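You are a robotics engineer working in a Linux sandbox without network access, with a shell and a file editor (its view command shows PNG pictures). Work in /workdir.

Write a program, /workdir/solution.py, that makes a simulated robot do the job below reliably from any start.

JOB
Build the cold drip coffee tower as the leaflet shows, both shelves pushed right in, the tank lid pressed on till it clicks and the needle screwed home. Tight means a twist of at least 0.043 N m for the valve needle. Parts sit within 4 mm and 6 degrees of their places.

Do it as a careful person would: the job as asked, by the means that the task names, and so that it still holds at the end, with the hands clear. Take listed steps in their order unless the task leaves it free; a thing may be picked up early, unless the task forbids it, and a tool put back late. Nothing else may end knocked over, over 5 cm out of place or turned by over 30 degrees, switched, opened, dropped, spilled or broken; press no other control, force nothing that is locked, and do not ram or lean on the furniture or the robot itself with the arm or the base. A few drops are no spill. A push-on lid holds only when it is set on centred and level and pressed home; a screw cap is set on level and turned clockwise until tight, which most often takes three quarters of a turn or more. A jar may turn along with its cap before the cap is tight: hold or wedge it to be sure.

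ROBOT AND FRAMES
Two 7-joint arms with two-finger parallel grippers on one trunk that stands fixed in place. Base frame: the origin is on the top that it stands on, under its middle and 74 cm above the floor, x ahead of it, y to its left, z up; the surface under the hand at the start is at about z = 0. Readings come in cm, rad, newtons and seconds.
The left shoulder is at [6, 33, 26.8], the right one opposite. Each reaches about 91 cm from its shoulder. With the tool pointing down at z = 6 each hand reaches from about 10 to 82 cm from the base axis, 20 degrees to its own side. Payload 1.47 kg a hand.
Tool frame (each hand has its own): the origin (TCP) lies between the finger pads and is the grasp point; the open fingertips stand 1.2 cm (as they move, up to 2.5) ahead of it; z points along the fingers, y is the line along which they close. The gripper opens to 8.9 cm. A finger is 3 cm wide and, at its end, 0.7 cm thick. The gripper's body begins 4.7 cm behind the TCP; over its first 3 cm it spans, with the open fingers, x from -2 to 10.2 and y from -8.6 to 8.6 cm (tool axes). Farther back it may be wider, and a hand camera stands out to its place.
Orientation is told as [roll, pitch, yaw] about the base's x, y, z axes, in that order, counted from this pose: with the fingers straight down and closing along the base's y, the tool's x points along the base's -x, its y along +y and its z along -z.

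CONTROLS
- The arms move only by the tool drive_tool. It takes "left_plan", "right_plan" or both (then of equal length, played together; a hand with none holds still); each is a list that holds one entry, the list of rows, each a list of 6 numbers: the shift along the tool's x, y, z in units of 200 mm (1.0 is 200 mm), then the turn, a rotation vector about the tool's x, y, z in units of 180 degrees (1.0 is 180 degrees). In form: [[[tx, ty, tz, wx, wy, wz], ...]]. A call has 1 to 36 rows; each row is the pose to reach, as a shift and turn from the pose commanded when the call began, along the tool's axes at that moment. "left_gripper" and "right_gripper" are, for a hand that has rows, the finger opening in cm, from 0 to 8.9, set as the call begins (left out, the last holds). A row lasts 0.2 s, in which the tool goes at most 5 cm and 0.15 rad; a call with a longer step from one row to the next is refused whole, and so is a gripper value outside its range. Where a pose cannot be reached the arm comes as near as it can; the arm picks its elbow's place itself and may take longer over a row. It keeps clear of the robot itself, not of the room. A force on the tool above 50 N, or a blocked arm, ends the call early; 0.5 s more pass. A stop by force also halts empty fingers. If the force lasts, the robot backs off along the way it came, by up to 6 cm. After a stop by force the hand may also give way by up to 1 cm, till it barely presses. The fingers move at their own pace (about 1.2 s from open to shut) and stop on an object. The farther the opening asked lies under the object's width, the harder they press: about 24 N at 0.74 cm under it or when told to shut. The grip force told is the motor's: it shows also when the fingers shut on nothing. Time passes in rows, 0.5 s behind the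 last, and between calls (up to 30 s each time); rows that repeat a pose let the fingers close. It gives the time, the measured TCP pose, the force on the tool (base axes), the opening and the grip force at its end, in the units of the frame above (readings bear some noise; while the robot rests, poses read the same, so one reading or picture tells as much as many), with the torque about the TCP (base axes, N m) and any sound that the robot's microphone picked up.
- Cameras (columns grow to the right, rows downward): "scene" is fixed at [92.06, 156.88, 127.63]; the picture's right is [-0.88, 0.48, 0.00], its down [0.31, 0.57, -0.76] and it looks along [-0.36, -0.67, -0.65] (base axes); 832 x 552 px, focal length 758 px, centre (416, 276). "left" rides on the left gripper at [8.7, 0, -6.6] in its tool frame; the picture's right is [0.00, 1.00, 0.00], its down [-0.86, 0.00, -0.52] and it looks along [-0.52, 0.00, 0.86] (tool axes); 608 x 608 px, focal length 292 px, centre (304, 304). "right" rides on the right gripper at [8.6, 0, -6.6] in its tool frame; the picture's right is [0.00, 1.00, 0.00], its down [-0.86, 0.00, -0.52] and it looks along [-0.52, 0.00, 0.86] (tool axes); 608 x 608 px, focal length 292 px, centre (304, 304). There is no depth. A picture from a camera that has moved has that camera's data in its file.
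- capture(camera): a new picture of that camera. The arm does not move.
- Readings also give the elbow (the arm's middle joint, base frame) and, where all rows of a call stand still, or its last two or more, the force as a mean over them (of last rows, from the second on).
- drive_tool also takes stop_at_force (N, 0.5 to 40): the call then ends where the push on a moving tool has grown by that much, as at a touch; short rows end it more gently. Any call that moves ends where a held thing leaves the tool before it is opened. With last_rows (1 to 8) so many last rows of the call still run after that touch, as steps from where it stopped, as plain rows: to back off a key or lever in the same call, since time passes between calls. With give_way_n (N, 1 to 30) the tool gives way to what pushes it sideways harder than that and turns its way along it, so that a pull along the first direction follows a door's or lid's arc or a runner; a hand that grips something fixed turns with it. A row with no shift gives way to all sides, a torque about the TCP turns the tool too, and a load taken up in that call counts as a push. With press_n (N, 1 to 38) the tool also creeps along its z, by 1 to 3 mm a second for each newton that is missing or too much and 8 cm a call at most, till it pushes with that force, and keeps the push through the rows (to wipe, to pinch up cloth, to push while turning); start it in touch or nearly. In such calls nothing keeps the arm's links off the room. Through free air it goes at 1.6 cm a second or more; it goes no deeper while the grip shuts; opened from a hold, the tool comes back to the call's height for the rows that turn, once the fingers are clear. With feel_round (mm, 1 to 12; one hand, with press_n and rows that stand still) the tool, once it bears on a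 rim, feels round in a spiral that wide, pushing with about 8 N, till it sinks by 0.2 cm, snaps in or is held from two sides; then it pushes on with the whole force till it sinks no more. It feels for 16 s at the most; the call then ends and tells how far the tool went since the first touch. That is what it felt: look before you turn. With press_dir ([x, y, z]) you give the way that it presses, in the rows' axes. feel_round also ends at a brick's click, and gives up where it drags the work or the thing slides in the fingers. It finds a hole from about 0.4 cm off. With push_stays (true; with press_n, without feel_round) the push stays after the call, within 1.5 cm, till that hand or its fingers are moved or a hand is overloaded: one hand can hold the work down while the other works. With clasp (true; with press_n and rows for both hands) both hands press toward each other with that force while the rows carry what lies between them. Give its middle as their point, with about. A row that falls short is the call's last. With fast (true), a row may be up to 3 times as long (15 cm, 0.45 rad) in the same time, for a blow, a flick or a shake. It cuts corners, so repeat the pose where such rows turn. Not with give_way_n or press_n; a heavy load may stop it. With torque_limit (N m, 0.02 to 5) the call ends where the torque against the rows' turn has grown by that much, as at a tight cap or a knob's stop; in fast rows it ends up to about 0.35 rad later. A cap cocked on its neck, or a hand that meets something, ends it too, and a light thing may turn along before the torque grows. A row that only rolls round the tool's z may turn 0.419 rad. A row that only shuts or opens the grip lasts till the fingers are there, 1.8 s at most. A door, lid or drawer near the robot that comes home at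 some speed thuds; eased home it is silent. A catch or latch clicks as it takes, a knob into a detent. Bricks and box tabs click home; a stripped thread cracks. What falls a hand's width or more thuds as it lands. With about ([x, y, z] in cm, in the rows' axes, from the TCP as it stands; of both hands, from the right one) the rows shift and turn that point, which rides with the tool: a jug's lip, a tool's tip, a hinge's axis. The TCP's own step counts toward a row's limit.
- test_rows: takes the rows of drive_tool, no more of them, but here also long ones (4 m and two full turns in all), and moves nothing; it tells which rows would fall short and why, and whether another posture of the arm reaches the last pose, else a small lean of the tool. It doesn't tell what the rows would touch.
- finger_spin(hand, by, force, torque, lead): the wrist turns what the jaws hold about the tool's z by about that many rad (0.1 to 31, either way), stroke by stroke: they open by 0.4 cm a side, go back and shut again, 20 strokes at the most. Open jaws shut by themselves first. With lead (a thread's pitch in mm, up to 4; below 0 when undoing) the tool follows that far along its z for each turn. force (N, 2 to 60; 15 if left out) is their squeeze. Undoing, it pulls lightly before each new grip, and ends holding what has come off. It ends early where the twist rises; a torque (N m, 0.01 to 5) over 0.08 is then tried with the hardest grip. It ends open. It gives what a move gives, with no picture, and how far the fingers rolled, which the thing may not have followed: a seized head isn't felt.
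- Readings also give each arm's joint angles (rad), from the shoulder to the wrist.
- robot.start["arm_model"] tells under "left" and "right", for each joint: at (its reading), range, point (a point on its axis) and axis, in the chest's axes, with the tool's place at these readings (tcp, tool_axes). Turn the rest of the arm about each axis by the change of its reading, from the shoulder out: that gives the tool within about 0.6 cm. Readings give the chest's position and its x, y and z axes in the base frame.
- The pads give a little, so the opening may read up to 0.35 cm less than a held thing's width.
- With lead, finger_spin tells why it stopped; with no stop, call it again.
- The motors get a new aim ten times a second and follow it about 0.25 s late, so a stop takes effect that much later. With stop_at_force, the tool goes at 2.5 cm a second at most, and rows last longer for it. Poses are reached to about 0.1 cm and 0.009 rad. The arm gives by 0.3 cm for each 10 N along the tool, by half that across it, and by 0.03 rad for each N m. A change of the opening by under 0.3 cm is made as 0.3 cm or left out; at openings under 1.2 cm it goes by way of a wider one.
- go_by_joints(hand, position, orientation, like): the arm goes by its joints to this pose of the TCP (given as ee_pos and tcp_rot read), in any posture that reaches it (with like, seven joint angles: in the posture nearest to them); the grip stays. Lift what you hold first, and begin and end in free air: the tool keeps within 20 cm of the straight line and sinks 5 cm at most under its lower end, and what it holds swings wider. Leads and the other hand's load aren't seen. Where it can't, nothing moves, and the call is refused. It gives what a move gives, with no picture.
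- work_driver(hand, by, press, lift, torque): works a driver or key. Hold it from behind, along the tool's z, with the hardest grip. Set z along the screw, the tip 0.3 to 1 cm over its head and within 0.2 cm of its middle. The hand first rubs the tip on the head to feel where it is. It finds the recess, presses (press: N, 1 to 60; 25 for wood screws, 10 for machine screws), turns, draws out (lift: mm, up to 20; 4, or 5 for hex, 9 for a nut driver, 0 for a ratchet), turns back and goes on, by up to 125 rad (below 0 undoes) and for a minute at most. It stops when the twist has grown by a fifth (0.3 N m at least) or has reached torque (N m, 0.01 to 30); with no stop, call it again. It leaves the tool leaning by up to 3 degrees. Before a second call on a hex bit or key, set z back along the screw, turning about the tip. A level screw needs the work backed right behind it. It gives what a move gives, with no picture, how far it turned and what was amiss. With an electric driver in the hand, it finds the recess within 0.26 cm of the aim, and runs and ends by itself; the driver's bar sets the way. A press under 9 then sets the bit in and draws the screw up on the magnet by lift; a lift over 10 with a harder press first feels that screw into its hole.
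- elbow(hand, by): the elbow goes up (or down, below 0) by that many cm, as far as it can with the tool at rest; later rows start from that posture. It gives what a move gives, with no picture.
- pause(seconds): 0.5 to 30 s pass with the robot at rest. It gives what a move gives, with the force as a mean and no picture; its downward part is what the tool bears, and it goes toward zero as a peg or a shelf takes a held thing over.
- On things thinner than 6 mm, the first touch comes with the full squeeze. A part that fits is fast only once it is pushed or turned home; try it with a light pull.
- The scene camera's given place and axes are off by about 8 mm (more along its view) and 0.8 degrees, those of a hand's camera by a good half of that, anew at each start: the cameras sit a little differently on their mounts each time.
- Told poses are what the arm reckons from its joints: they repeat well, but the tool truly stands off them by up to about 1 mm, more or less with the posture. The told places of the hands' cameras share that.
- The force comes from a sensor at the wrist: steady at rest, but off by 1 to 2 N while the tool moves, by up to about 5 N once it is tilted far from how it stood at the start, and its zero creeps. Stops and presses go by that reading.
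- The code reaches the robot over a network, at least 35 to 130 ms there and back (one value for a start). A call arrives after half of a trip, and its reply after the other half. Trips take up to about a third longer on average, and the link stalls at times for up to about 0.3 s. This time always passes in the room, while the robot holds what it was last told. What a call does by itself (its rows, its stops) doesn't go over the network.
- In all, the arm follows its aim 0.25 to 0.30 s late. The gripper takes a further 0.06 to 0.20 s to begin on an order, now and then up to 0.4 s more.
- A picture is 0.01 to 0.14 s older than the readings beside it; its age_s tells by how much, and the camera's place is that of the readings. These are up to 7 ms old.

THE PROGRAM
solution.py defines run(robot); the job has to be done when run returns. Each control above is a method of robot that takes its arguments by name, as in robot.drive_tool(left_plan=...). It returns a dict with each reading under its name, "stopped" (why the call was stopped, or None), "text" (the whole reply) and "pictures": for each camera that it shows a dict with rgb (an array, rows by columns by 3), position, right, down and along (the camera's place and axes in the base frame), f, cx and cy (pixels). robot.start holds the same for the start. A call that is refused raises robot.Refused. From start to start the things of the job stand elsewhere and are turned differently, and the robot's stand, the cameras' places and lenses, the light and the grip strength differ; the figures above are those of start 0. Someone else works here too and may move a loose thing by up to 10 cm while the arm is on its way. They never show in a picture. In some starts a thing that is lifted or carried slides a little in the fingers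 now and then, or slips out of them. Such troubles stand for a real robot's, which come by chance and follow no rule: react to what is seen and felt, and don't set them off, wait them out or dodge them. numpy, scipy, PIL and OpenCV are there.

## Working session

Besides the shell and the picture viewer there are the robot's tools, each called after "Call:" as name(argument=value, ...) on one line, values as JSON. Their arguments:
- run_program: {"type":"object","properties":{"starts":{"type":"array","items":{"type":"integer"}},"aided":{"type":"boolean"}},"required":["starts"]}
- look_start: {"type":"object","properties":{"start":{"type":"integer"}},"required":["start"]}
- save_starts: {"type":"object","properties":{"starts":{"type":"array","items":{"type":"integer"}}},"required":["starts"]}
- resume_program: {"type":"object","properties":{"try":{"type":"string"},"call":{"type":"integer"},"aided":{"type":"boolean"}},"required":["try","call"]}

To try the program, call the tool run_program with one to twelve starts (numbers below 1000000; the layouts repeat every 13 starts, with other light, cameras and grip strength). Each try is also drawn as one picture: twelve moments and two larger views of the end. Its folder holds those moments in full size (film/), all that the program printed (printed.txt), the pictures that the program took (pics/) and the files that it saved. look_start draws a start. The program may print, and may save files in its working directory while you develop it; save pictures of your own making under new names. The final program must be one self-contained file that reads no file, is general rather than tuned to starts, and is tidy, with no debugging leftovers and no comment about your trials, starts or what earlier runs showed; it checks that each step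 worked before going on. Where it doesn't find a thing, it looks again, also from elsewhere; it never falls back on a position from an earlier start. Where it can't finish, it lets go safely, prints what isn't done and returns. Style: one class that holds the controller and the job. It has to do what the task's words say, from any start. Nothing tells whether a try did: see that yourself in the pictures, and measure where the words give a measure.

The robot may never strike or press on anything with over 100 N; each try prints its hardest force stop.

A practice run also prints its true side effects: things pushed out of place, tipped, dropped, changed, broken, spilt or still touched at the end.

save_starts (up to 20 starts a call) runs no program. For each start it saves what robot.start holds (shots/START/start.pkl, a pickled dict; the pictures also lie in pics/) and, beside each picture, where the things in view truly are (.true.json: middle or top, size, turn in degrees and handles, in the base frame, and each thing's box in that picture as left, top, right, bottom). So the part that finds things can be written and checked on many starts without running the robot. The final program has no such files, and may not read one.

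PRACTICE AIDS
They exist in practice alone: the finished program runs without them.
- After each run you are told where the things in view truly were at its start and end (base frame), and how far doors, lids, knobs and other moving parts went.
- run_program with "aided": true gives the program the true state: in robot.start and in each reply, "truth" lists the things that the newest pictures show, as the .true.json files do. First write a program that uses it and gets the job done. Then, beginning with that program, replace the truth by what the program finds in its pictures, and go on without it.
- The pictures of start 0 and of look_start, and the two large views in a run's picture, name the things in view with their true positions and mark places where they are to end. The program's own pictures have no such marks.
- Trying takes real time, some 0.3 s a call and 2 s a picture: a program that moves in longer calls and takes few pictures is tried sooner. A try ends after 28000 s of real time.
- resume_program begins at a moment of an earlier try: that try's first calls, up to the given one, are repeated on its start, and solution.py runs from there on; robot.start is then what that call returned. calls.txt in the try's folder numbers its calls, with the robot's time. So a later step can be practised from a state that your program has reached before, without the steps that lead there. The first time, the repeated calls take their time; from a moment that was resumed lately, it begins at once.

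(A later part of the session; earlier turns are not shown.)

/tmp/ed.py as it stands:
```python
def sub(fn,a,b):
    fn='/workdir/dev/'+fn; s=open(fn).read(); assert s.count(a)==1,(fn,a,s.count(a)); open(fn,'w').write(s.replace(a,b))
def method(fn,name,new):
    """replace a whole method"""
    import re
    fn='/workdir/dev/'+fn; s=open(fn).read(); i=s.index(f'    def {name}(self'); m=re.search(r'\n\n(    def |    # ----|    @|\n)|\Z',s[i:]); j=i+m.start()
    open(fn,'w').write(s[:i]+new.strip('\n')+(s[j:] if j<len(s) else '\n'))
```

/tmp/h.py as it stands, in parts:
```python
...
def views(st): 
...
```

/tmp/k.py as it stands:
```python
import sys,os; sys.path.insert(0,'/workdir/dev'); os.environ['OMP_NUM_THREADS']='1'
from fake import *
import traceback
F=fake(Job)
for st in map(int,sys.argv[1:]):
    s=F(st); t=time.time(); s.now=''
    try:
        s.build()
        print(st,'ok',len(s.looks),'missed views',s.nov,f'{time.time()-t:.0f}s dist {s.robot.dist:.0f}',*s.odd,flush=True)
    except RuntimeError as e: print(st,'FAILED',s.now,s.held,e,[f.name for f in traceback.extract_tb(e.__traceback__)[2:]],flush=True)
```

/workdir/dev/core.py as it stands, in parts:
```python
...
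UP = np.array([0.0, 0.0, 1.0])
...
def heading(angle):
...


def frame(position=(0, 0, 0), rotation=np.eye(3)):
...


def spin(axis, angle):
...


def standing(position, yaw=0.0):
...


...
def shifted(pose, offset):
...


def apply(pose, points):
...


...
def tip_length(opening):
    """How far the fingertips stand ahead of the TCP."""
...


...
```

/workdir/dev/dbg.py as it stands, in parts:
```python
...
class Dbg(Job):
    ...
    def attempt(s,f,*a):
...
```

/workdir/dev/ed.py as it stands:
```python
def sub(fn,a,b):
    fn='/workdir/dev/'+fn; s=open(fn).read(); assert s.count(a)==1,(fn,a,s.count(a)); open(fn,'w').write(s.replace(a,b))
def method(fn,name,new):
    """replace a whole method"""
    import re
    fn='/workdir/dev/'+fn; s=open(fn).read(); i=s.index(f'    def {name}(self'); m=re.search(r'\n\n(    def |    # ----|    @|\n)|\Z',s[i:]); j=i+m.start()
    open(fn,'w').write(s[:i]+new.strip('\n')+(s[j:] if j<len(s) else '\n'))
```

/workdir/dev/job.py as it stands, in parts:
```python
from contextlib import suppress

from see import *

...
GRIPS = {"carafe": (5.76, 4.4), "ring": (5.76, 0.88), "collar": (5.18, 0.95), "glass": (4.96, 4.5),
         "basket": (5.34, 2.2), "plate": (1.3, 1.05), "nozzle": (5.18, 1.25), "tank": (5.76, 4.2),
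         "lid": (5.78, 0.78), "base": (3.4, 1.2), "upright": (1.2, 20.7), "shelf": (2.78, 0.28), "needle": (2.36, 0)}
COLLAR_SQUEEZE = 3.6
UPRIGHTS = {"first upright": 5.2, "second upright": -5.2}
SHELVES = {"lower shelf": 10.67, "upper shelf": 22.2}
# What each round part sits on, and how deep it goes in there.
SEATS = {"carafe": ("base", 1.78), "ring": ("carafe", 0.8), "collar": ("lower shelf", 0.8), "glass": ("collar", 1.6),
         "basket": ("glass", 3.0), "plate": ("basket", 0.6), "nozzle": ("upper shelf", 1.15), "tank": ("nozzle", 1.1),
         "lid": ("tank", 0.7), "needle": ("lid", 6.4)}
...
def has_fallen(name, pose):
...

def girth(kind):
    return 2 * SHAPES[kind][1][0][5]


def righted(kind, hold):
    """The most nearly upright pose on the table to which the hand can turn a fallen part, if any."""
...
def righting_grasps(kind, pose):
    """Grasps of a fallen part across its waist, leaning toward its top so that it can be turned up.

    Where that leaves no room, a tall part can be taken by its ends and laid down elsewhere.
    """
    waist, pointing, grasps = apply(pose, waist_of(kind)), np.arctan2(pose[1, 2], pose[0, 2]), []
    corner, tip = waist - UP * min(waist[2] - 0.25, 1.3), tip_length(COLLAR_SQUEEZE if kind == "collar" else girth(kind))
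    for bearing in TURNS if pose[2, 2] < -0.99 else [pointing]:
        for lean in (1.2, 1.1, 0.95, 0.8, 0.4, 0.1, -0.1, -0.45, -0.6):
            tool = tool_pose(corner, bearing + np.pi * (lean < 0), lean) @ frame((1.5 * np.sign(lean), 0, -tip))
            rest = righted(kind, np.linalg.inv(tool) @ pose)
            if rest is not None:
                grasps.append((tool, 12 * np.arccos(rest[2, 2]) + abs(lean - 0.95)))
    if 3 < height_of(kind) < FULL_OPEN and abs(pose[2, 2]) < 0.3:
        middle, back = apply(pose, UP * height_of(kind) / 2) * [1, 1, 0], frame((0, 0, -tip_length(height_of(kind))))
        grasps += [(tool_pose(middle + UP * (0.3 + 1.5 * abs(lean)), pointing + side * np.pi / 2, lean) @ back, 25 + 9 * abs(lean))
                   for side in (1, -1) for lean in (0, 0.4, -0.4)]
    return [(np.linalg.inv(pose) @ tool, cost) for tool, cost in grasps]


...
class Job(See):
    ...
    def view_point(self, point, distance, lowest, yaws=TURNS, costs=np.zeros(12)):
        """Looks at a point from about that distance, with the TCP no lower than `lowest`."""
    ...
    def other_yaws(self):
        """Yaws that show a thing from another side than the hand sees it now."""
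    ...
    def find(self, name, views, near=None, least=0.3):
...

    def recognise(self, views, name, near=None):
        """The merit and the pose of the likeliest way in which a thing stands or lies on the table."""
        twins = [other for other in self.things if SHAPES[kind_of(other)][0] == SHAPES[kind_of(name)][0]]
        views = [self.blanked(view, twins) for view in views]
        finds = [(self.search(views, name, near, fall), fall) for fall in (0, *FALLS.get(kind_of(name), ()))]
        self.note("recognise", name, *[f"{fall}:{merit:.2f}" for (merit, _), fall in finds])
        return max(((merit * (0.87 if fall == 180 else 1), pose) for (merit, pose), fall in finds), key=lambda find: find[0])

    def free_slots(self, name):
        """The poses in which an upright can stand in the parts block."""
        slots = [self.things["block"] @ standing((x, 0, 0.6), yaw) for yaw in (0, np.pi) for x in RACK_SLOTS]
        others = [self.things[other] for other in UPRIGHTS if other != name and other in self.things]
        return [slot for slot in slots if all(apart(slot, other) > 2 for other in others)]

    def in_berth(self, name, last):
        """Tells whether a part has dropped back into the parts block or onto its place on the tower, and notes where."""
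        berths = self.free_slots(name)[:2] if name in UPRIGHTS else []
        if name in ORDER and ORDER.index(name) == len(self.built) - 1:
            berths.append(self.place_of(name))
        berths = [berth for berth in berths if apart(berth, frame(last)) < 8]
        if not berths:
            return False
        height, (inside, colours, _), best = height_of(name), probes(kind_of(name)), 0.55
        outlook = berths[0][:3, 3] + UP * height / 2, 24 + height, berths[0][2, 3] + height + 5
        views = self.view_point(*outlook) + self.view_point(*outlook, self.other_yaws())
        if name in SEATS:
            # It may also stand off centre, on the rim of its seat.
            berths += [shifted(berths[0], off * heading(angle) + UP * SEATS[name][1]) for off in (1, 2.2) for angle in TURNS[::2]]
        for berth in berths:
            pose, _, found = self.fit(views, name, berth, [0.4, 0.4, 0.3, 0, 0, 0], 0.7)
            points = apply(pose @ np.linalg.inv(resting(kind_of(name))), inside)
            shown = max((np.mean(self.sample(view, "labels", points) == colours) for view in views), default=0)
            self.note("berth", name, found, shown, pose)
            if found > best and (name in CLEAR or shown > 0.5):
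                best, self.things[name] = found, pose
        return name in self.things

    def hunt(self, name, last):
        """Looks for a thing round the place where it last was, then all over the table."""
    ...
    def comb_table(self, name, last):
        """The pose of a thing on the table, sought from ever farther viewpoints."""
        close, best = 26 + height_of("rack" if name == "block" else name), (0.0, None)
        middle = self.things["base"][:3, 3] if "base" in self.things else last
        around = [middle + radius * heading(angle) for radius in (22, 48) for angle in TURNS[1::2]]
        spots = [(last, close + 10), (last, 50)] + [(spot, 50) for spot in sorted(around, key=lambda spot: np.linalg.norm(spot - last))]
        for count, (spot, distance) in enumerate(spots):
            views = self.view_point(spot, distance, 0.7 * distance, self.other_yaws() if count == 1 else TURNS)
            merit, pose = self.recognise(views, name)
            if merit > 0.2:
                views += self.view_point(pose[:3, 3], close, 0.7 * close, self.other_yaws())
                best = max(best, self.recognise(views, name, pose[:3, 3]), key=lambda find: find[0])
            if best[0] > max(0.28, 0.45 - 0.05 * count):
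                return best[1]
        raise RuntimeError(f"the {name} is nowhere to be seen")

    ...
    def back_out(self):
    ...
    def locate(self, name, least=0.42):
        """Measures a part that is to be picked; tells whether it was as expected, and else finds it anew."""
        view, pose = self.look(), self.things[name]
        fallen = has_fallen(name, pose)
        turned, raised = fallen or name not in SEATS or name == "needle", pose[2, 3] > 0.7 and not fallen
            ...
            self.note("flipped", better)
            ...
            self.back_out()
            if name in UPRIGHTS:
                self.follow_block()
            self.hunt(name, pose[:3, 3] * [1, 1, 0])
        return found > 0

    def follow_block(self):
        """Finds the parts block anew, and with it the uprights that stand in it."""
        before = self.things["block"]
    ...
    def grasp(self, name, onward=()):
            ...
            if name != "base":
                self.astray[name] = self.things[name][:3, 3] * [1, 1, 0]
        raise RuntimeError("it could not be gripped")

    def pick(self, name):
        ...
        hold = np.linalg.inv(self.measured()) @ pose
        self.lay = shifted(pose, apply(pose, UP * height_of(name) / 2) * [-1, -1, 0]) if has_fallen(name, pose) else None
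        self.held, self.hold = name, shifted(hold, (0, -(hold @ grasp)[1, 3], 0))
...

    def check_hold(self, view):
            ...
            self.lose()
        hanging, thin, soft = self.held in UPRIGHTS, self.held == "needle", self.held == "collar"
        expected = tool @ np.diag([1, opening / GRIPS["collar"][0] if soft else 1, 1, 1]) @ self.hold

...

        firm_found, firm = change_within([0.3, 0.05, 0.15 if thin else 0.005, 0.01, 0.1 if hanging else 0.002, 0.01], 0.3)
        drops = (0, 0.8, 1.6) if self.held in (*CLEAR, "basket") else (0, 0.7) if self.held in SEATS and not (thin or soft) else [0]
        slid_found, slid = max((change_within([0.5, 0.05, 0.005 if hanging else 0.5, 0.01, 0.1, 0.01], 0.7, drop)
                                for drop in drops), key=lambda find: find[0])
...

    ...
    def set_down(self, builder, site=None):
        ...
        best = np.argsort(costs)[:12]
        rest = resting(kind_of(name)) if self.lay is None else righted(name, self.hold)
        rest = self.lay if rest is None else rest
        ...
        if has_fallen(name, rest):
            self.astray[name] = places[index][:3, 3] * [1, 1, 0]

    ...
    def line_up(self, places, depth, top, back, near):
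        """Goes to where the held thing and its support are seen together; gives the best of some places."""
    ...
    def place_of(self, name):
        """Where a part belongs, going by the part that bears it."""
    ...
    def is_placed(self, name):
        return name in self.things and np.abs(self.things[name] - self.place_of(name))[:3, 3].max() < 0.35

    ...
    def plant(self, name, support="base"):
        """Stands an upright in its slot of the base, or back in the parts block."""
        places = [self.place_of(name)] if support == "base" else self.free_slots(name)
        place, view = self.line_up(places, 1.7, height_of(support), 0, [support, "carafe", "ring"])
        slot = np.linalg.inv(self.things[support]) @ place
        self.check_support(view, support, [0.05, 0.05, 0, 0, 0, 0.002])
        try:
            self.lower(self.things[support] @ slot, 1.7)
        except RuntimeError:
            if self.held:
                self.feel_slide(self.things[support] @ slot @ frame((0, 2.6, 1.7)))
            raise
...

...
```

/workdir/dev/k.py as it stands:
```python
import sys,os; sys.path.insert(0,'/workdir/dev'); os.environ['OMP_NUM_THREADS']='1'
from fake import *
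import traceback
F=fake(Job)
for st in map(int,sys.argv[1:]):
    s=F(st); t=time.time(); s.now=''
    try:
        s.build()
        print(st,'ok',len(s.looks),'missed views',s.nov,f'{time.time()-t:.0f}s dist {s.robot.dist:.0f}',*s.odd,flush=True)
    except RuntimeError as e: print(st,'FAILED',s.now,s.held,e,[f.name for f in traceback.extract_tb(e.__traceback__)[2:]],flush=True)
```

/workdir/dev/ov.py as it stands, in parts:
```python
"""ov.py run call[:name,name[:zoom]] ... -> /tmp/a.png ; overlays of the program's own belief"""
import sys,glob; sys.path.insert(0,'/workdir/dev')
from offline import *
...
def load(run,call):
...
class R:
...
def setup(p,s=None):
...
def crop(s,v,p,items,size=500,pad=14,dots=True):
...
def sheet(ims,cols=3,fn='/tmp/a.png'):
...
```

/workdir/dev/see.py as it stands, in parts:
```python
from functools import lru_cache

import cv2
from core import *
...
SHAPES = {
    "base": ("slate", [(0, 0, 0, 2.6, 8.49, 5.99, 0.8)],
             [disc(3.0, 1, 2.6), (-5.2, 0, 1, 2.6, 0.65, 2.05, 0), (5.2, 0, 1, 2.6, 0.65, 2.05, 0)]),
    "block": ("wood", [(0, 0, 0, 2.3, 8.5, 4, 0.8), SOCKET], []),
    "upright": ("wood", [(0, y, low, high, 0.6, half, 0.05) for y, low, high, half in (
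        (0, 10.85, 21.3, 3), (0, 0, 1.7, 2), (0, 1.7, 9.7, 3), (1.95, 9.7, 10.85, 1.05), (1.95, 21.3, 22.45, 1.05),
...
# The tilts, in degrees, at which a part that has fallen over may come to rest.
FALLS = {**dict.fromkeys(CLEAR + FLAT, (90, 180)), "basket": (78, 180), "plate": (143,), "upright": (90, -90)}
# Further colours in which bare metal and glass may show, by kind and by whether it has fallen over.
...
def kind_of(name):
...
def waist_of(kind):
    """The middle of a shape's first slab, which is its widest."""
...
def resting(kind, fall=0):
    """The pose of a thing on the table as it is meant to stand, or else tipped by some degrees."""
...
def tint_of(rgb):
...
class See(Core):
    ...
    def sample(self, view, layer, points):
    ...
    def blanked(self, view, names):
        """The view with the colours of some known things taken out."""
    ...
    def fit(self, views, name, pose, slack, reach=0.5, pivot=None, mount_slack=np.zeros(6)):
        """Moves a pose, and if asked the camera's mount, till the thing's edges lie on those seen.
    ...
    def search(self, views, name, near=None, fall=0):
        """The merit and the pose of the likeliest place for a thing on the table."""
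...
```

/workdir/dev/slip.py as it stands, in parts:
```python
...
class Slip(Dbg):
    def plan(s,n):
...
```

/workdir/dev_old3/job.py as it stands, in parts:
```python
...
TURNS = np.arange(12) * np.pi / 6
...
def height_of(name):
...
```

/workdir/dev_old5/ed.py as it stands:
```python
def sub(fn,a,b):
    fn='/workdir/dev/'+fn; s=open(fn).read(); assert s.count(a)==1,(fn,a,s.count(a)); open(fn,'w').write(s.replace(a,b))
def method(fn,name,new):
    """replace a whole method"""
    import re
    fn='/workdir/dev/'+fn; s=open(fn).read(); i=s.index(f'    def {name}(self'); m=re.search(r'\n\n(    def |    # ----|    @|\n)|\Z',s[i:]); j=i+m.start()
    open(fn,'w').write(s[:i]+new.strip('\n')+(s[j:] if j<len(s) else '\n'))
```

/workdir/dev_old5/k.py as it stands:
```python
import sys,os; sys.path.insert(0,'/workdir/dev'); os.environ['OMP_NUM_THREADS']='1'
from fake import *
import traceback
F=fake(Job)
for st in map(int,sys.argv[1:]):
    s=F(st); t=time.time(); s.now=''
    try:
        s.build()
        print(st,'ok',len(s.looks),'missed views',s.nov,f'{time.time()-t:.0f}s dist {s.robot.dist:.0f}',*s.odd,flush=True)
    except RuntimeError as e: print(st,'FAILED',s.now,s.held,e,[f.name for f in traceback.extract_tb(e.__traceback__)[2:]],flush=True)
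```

View /tmp/a.png

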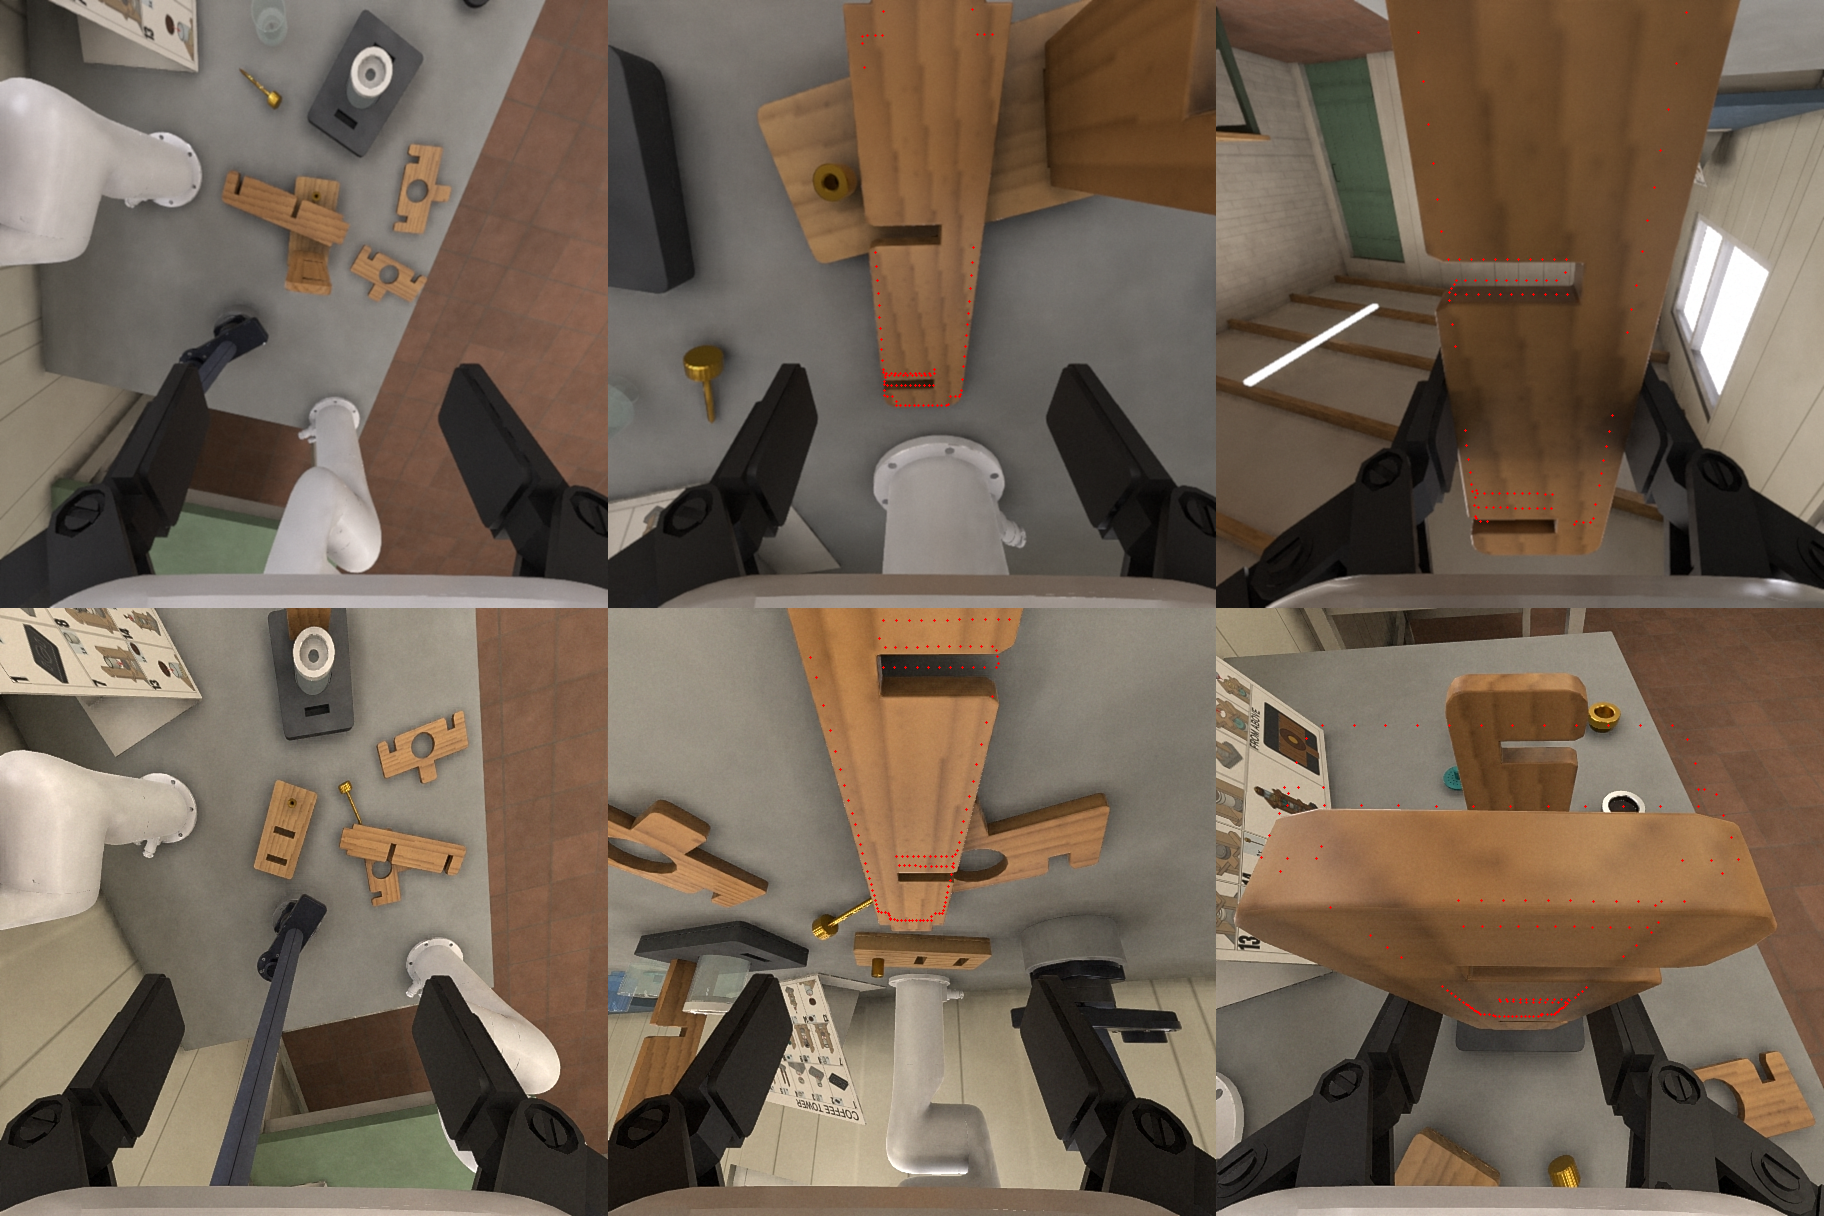

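```bash
cd /workdir/dev; cat > /tmp/e2.py <<'EOF'
import sys; sys.path.insert(0,'/workdir/dev')
from ed import *
sub('job.py','"basket": (5.34, 2.2)','"basket": (5.34, 1.5)')
sub('job.py','''        return name in self.things and np.abs(self.things[name] - self.place_of(name))[:3, 3].max() < 0.35''',
'''        play = (0.35, 0.35, 0.8 if name in UPRIGHTS else 0.35)
        return name in self.things and np.all(np.abs(self.things[name] - self.place_of(name))[:3, 3] < play)''')
sub('job.py','''        if name in SEATS:
            # It may also stand off centre, on the rim of its seat.
            berths += [shifted(berths[0], off * heading(angle) + UP * SEATS[name][1]) for off in (1, 2.2) for angle in TURNS[::2]]
''','''        # It may also stand off centre, on the rim of its seat.
        depth = SEATS[name][1] if name in SEATS else SLOT_DEPTH
        berths += [shifted(berth, off * heading(angle) + UP * depth) for berth in berths for off in (1, 2.2) for angle in TURNS[::2]]
''')
sub('job.py','''SHELVES = {''','''SLOT_DEPTH = 1.7
SHELVES = {''')
sub('job.py','self.line_up(places, 1.7, ','self.line_up(places, SLOT_DEPTH, ')
sub('job.py','@ slot, 1.7)','@ slot, SLOT_DEPTH)')
sub('job.py','frame((0, 2.6, 1.7))','frame((0, 2.6, SLOT_DEPTH))')
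sub('job.py','''                return best[1]
''','''                return self.propped(views, name, best[1]) if name in UPRIGHTS and has_fallen(name, best[1]) else best[1]
''')
sub('job.py','''    def free_slots(self''','''    def propped(self, views, name, pose):
        """Measures a fallen upright anew, either way round, since it mostly comes to lie on other things."""
        middle = standing(apply(pose, UP * height_of(name) / 2) * [1, 1, 0], np.arctan2(pose[1, 2], pose[0, 2]))
        starts = [middle @ frame(UP * rise, spin("z", yaw) @ spin("y", pitch)) @ resting("upright", 90) @ standing((0, 0, 0), face)
                  for rise, pitch in ((0, 0), (1.2, 0), (2.3, 0), (2, 0.16), (2, -0.16)) for yaw in (0, np.pi) for face in (0, np.pi)]
        fits = [self.fit(views, name, start, [1.5, 1.5, 1.5, 0.1, 0.1, 0.1], 1.8, middle) for start in starts]
        self.note("propped", *[found for _, _, found in fits])
        return max(fits, key=lambda fit: fit[2])[0]

    def free_slots(self''')
EOF
python3 /tmp/e2.py; cat > /tmp/t3.py <<'EOF'
import sys,re,time; sys.path.insert(0,'/workdir/dev')
from ov import *
np.set_printoptions(precision=2,suppress=True,linewidth=200)
class J(Job):
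    def note(s,*a):
        if a[0]=='propped': print('   ',np.array(a[1:]))
ims=[]
for d in sorted(glob.glob('/workdir/runs/05[025]*')):
    run=d.split('/')[-1]
    try: L=open(d+'/log.txt').read().split('\n')
    except: continue
    for i,l in enumerate(L):
        m=re.match(r'#(\d+) hunted (\w+ upright) \[(\S+) (\S+) (\S+) y(\S+) t90',l)
        if not m: continue
        cs=[int(x.split()[0][1:]) for x in L[i-2:i]]
        s=J(R()); views=[]
        for c in cs: p=load(run,c); s,v=setup(p,s); views.append(v)
        t=time.time(); merit,pose=s.recognise(views,m[2],np.array([float(m[3]),float(m[4]),0])+12*heading(np.radians(float(m[6]))))
        merit,pose=s.recognise(views,m[2])
        if not has_fallen(m[2],pose): print(run,'standing',merit); continue
        P=s.propped(views,m[2],pose); mid=apply(P,UP*12.25)
        tr=[(t['centre'],t['tilt']) for t in p['truth'] if 'upright' in t['name'] and t['tilt']>30]
        print(run,cs,f'{merit:.2f}',apply(pose,UP*12.25),mid,np.degrees(np.arccos(P[2,2])).round(),'true',tr,f'{time.time()-t:.0f}s',flush=True)
        ims.append(crop(s,v,p,[(m[2],P)],400)); break
sheet(ims,4)
EOF
timeout 570 python3 /tmp/t3.py
```

```text
    [0.52 0.5  0.72 0.84 0.51 0.51 0.72 0.84 0.51 0.5  0.71 0.84 0.51 0.5  0.71 0.84 0.51 0.5  0.72 0.84]
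050_start60 [182, 184] 0.44 [72.21 49.48  0.6 ] [72.18 48.52  0.56] 90.0 true [([72.2, 48.4, 0.6], 90)] 31s
    [0.82 0.65 0.5  0.46 0.8  0.66 0.5  0.47 0.8  0.65 0.5  0.46 0.8  0.65 0.5  0.47 0.82 0.67 0.51 0.47]
050_start61 [340, 342] 0.46 [38.95 47.    0.6 ] [38.9  47.08  1.76] 85.0 true [([38.8, 47.0, 1.9], 85)] 28s
    [0.89 0.85 0.54 0.48 0.88 0.85 0.52 0.52 0.89 0.85 0.52 0.51 0.9  0.84 0.52 0.45 0.95 0.85 0.57 0.52]
050_start62 [224, 226] 0.56 [30.6  13.76  0.6 ] [30.61 13.6   2.22] 80.0 true [([30.7, 13.6, 2.2], 83)] 21s
    [0.22 0.22 0.14 0.11 0.18 0.19 0.15 0.16 0.21 0.19 0.17 0.16 0.16 0.19 0.18 0.17 0.16 0.19 0.13 0.13]
050_start63 [387, 389] 0.20 [ 21.29 -19.42   0.6 ] [ 21.35 -19.64   0.64] 91.0 true [([30.1, -4.5, 1.6], 90)] 15s
    [0.86 0.78 0.5  0.49 0.87 0.77 0.5  0.5  0.86 0.77 0.5  0.49 0.86 0.77 0.47 0.48 0.86 0.77 0.53 0.51]
050_start67 [428, 430] 0.67 [11.51 -1.34  0.6 ] [11.49 -1.33  0.35] 89.0 true [([11.4, -1.2, 0.6], 90)] 29s
    [0.85 0.7  0.44 0.45 0.85 0.7  0.43 0.46 0.84 0.7  0.43 0.46 0.84 0.71 0.39 0.41 0.85 0.69 0.45 0.49]
055_start89 [134, 140] 0.49 [21.64 16.02  0.6 ] [21.67 16.07  2.32] 98.0 true [([21.6, 16.1, 2.6], 99)] 31s
    [0.86 0.72 0.55 0.55 0.86 0.73 0.55 0.56 0.86 0.72 0.55 0.56 0.86 0.72 0.57 0.57 0.86 0.72 0.54 0.55]
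055_start90 [164, 167] 0.66 [ 22.94 -10.98   0.6 ] [ 22.87 -10.71   1.35] 90.0 true [([22.9, -10.7, 1.6], 90)] 31s
```

```bash
cd /workdir/dev; cat > /tmp/e3.py <<'EOF'
import sys; sys.path.insert(0,'/workdir/dev')
from ed import *
sub('see.py','"upright": (90, -90)}','"upright": (90,)}')
method('job.py','recognise','''
    def recognise(self, views, name, near=None):
        """The merit and the pose of the likeliest way in which a thing stands or lies on the table."""
        twins = [other for other in self.things if SHAPES[kind_of(other)][0] == SHAPES[kind_of(name)][0]]
        views, finds = [self.blanked(view, twins) for view in views], []
        for fall in (0, *FALLS.get(kind_of(name), ())):
            merit, pose = self.search(views, name, near, fall)
            if merit and fall and name in UPRIGHTS:
                merit, pose = self.propped(views, name, pose)
            finds.append((merit * (0.87 if fall == 180 else 1), pose))
        self.note("recognise", name, *[merit for merit, _ in finds])
        return max(finds, key=lambda find: find[0])
''')
method('job.py','propped','''
    def propped(self, views, name, pose):
        """Measures a fallen upright in all six freedoms and all ways round, since it may lie on other things."""
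        middle = standing(middle_of(name, pose), np.arctan2(pose[1, 2], pose[0, 2]))
        starts = [middle @ standing(UP, yaw) @ resting("upright", 90) @ standing((0, 0, 0), face)
                  for yaw in (0, np.pi) for face in (0, np.pi)]
        pose, _, found = max((self.fit(views, name, start, np.repeat([1.5, 0.1], 3), 1.8, middle) for start in starts),
                             key=lambda fit: fit[2])
        return found ** 2 - 0.1, pose
''')
sub('job.py','''self.propped(views, name, best[1]) if name in UPRIGHTS and has_fallen(name, best[1]) else best[1]''','best[1]')
sub('job.py','''                views += self.view_point(pose[:3, 3], close, 0.7 * close, self.other_yaws())
                best = max(best, self.recognise(views, name, pose[:3, 3]), key''','''                views += self.view_point(middle_of(name, pose), close, 0.7 * close, self.other_yaws())
                best = max(best, self.recognise(views, name, middle_of(name, pose)), key''')
sub('job.py','''def girth(kind):''','''def middle_of(name, pose):
    """The point of the table under a thing's middle."""
    return apply(pose, UP * height_of(name) / 2) * [1, 1, 0]


def girth(kind):''')
sub('job.py','apply(pose, UP * height_of(kind) / 2) * [1, 1, 0], frame','middle_of(kind, pose), frame')
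sub('job.py','shifted(pose, apply(pose, UP * height_of(name) / 2) * [-1, -1, 0])','shifted(pose, -middle_of(name, pose))')
sub('job.py','''    waist, pointing, grasps = apply(pose, waist_of(kind)), np.arctan2(pose[1, 2], pose[0, 2]), []
    corner, tip = waist - UP * min(waist[2] - 0.25, 1.3), tip_length(COLLAR_SQUEEZE if kind == "collar" else girth(kind))
    for bearing in TURNS if pose[2, 2] < -0.99 else [pointing]:
        for lean''','''    pointing, grasps = np.arctan2(pose[1, 2], pose[0, 2]), []
    tip = tip_length(COLLAR_SQUEEZE if kind == "collar" else girth(kind))
    waists = apply(pose, [waist_of(kind) + off * UP for off in ((0, 3, -3) if kind == "upright" else [0])])
    for waist, bearing in product(waists, TURNS if pose[2, 2] < -0.99 else [pointing]):
        corner = waist - UP * min(waist[2] - 0.25, 1.3)
        for lean''')
sub('job.py','from contextlib import suppress\n','from contextlib import suppress\nfrom itertools import product\n')
sub('build.py','from functools import lru_cache\n','from functools import lru_cache\nfrom itertools import product\n')
sub('job.py','''        hanging, thin, soft = self.held in UPRIGHTS, self.held == "needle", self.held == "collar"
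''','''        long, thin, soft = self.held in UPRIGHTS, self.held == "needle", self.held == "collar"
        aslant = thin or self.lay is not None
''')
sub('job.py','0.15 if thin else 0.005, 0.01, 0.1 if hanging else 0.002','0.15 if aslant else 0.005, 0.01, 0.1 if long else 0.002')
sub('job.py','0.005 if hanging else 0.5','0.005 if long and not aslant else 0.5')
sub('job.py','[support, "carafe", "ring"])','[support])')
sub('job.py','''        if name in UPRIGHTS:
            return self.plant(name, "block")
''','''        if name in UPRIGHTS:
            with suppress(RuntimeError):
                self.plant(name, "block")
            self.back_out()
        if not self.held:
            return
''')
sub('job.py','else righted(name, self.hold)','else righted(kind_of(name), self.hold)')
sub('job.py','''self.astray[name] = self.things[name][:3, 3] * [1, 1, 0]
        raise''','''self.astray[name] = middle_of(name, self.things[name])
        raise''')
sub('job.py','self.hunt(name, pose[:3, 3] * [1, 1, 0])','self.hunt(name, middle_of(name, pose))')
sub('job.py','self.astray[name] = places[index][:3, 3] * [1, 1, 0]','self.astray[name] = middle_of(name, places[index])')
EOF
python3 /tmp/e3.py; cat > /tmp/t2.py <<'EOF'
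import sys; sys.path.insert(0,'/workdir/dev')
from ov import *
ims=[]
T=standing((32.1,19.9,0),np.radians(24))@resting('carafe',90)
for c in (61,67,72,80,90):
    p=load('055_start91',c); s,v=setup(p)
    ims.append(crop(s,v,p,[('carafe',T)],400,dots=False))
for c in (139,158):
    p=load('055_start91',c); s,v=setup(p)
    ims.append(crop(s,v,p,[('carafe',s.things['carafe'])],400,dots=False))
p=load('055_start94',[int(l.split()[0][1:]) for l in open('/workdir/runs/055_start94/log.txt') if 'refit carafe' in l][-3]); s,v=setup(p); ims.append(crop(s,v,p,[('carafe',s.things['carafe'])],400,dots=False))
sheet(ims,4)
EOF
python3 /tmp/t2.py
```

```text
(no output)
```

View /tmp/a.png

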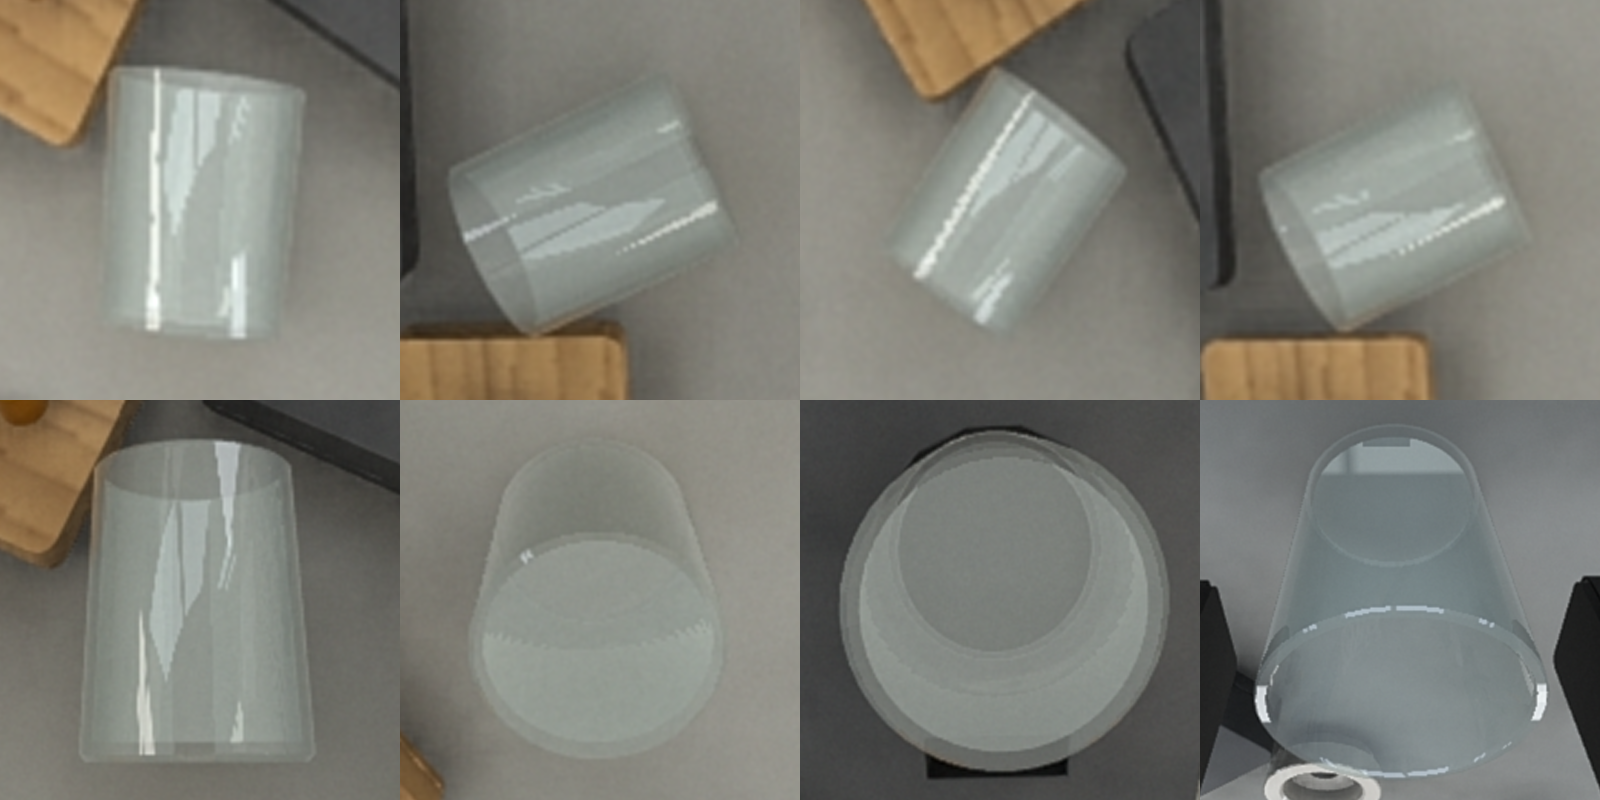

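```bash
cd /workdir/dev; cat > /tmp/t4.py <<'EOF'
import sys,re,time; sys.path.insert(0,'/workdir/dev')
from ov import *
np.set_printoptions(precision=3,suppress=True,linewidth=200)
def cue(s,v,pose):
    t={**v,'tint':tint_of(v['rgb'])}
    e=[np.median(s.sample(t,'tint',apply(pose,[r*heading(a)+z*UP for a in TURNS for r in (.8,1.6)])),axis=0) for z in (0,7.2)]
    return (e[1]-e[0])[:2]
for d in sorted(glob.glob('/workdir/runs/0[45]*')):
    run=d.split('/')[-1]
    try: L=open(d+'/log.txt').read().split('\n')
    except: continue
    for i,l in enumerate(L):
        m=re.match(r'#(\d+) hunted carafe \[(\S+) (\S+) (\S+) y(\S+) t(\S+)\]',l)
        if not m: continue
        cs=sorted({int(x.split()[0][1:]) for x in L[i-2:i] if 'recognise' in x})
        nxt=[x for x in L[i:] if 'refit carafe' in x]
        if not nxt: continue
        try:
            pose=load(run,int(nxt[0].split()[0][1:]))['things']['carafe']; out=[]
            for c in cs+[int(nxt[0].split()[0][1:])]: p=load(run,c); s,v=setup(p); out.append(cue(s,v,pose))
        except Exception as e: print(run,e); continue
        fin=[x for x in L[i+2:] if 'TRUE carafe' in x]
        print(run,m[1],'t',m[6],*out,'later',[x.split()[-1] for x in fin][:3])
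EOF
timeout 570 python3 /tmp/t4.py
```

```text
048_start51 49 t 90.0 [ 0.189 -0.01 ] [ 0.11  -0.001] [-0.024 -0.004] later ['t0', 't0']
048_start52 43 t 0.0 [-0.01 -0.  ] [-0.003 -0.001] [ 0.069 -0.003] later ['t90']
050_start60 95 t 0.0 [0.078 0.002] [-0.073  0.123] [-0.091  0.101] later ['t0']
050_start61 122 t 0.0 [-0.006  0.   ] [ 0.008 -0.   ] [ 0.077 -0.   ] later ['t0']
050_start62 180 t 0.0 [0.007 0.001] [ 0.005 -0.002] [ 0.063 -0.002] later ['t10']
050_start63 162 t 0.0 [0.035 0.004] [ 0.016 -0.   ] [-0.034 -0.002] later ['t0']
050_start67 67 t 90.0 [ 0.211 -0.005] [ 0.107 -0.012] [0.061 0.002] later ['t0', 't0']
053_start81 113 t 0.0 [ 0.003 -0.001] [ 0.005 -0.   ] [-0.003  0.002] later ['t0', 't0']
055_start91 86 t 90.0 [0.006 0.008] [ 0.51  -0.039] [0.015 0.002] later ['t180', 't180']
055_start93 89 t 0.0 [0.115 0.014] [ 0.01 -0.  ] [ 0.064 -0.   ] later ['t0', 't0']
```

```bash
cd /workdir/dev; cat > up.py <<'EOF'
import sys
sys.path.insert(0,'/workdir/dev')
from slip import *
class Up(Slip):
    def assemble(s,name):
        if name=='lower shelf': raise RuntimeError('enough')
        Slip.assemble(s,name)
def run(robot):
    s=Up(robot); s.plan(1); s.slips={str(s.r.choice(list(UPRIGHTS))):str(s.r.choice(['lift','carry','carry']))}; s.attempt(s.work)
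EOF
cp up.py ../solution.py; cd /workdir; timeout 400 python3 dev/k.py 2 2>&1 | tail -5
```

```text
   grasp basket [0.   0.55 3.64] -0.25
2 ok 76 missed views 0 28s dist 89
```

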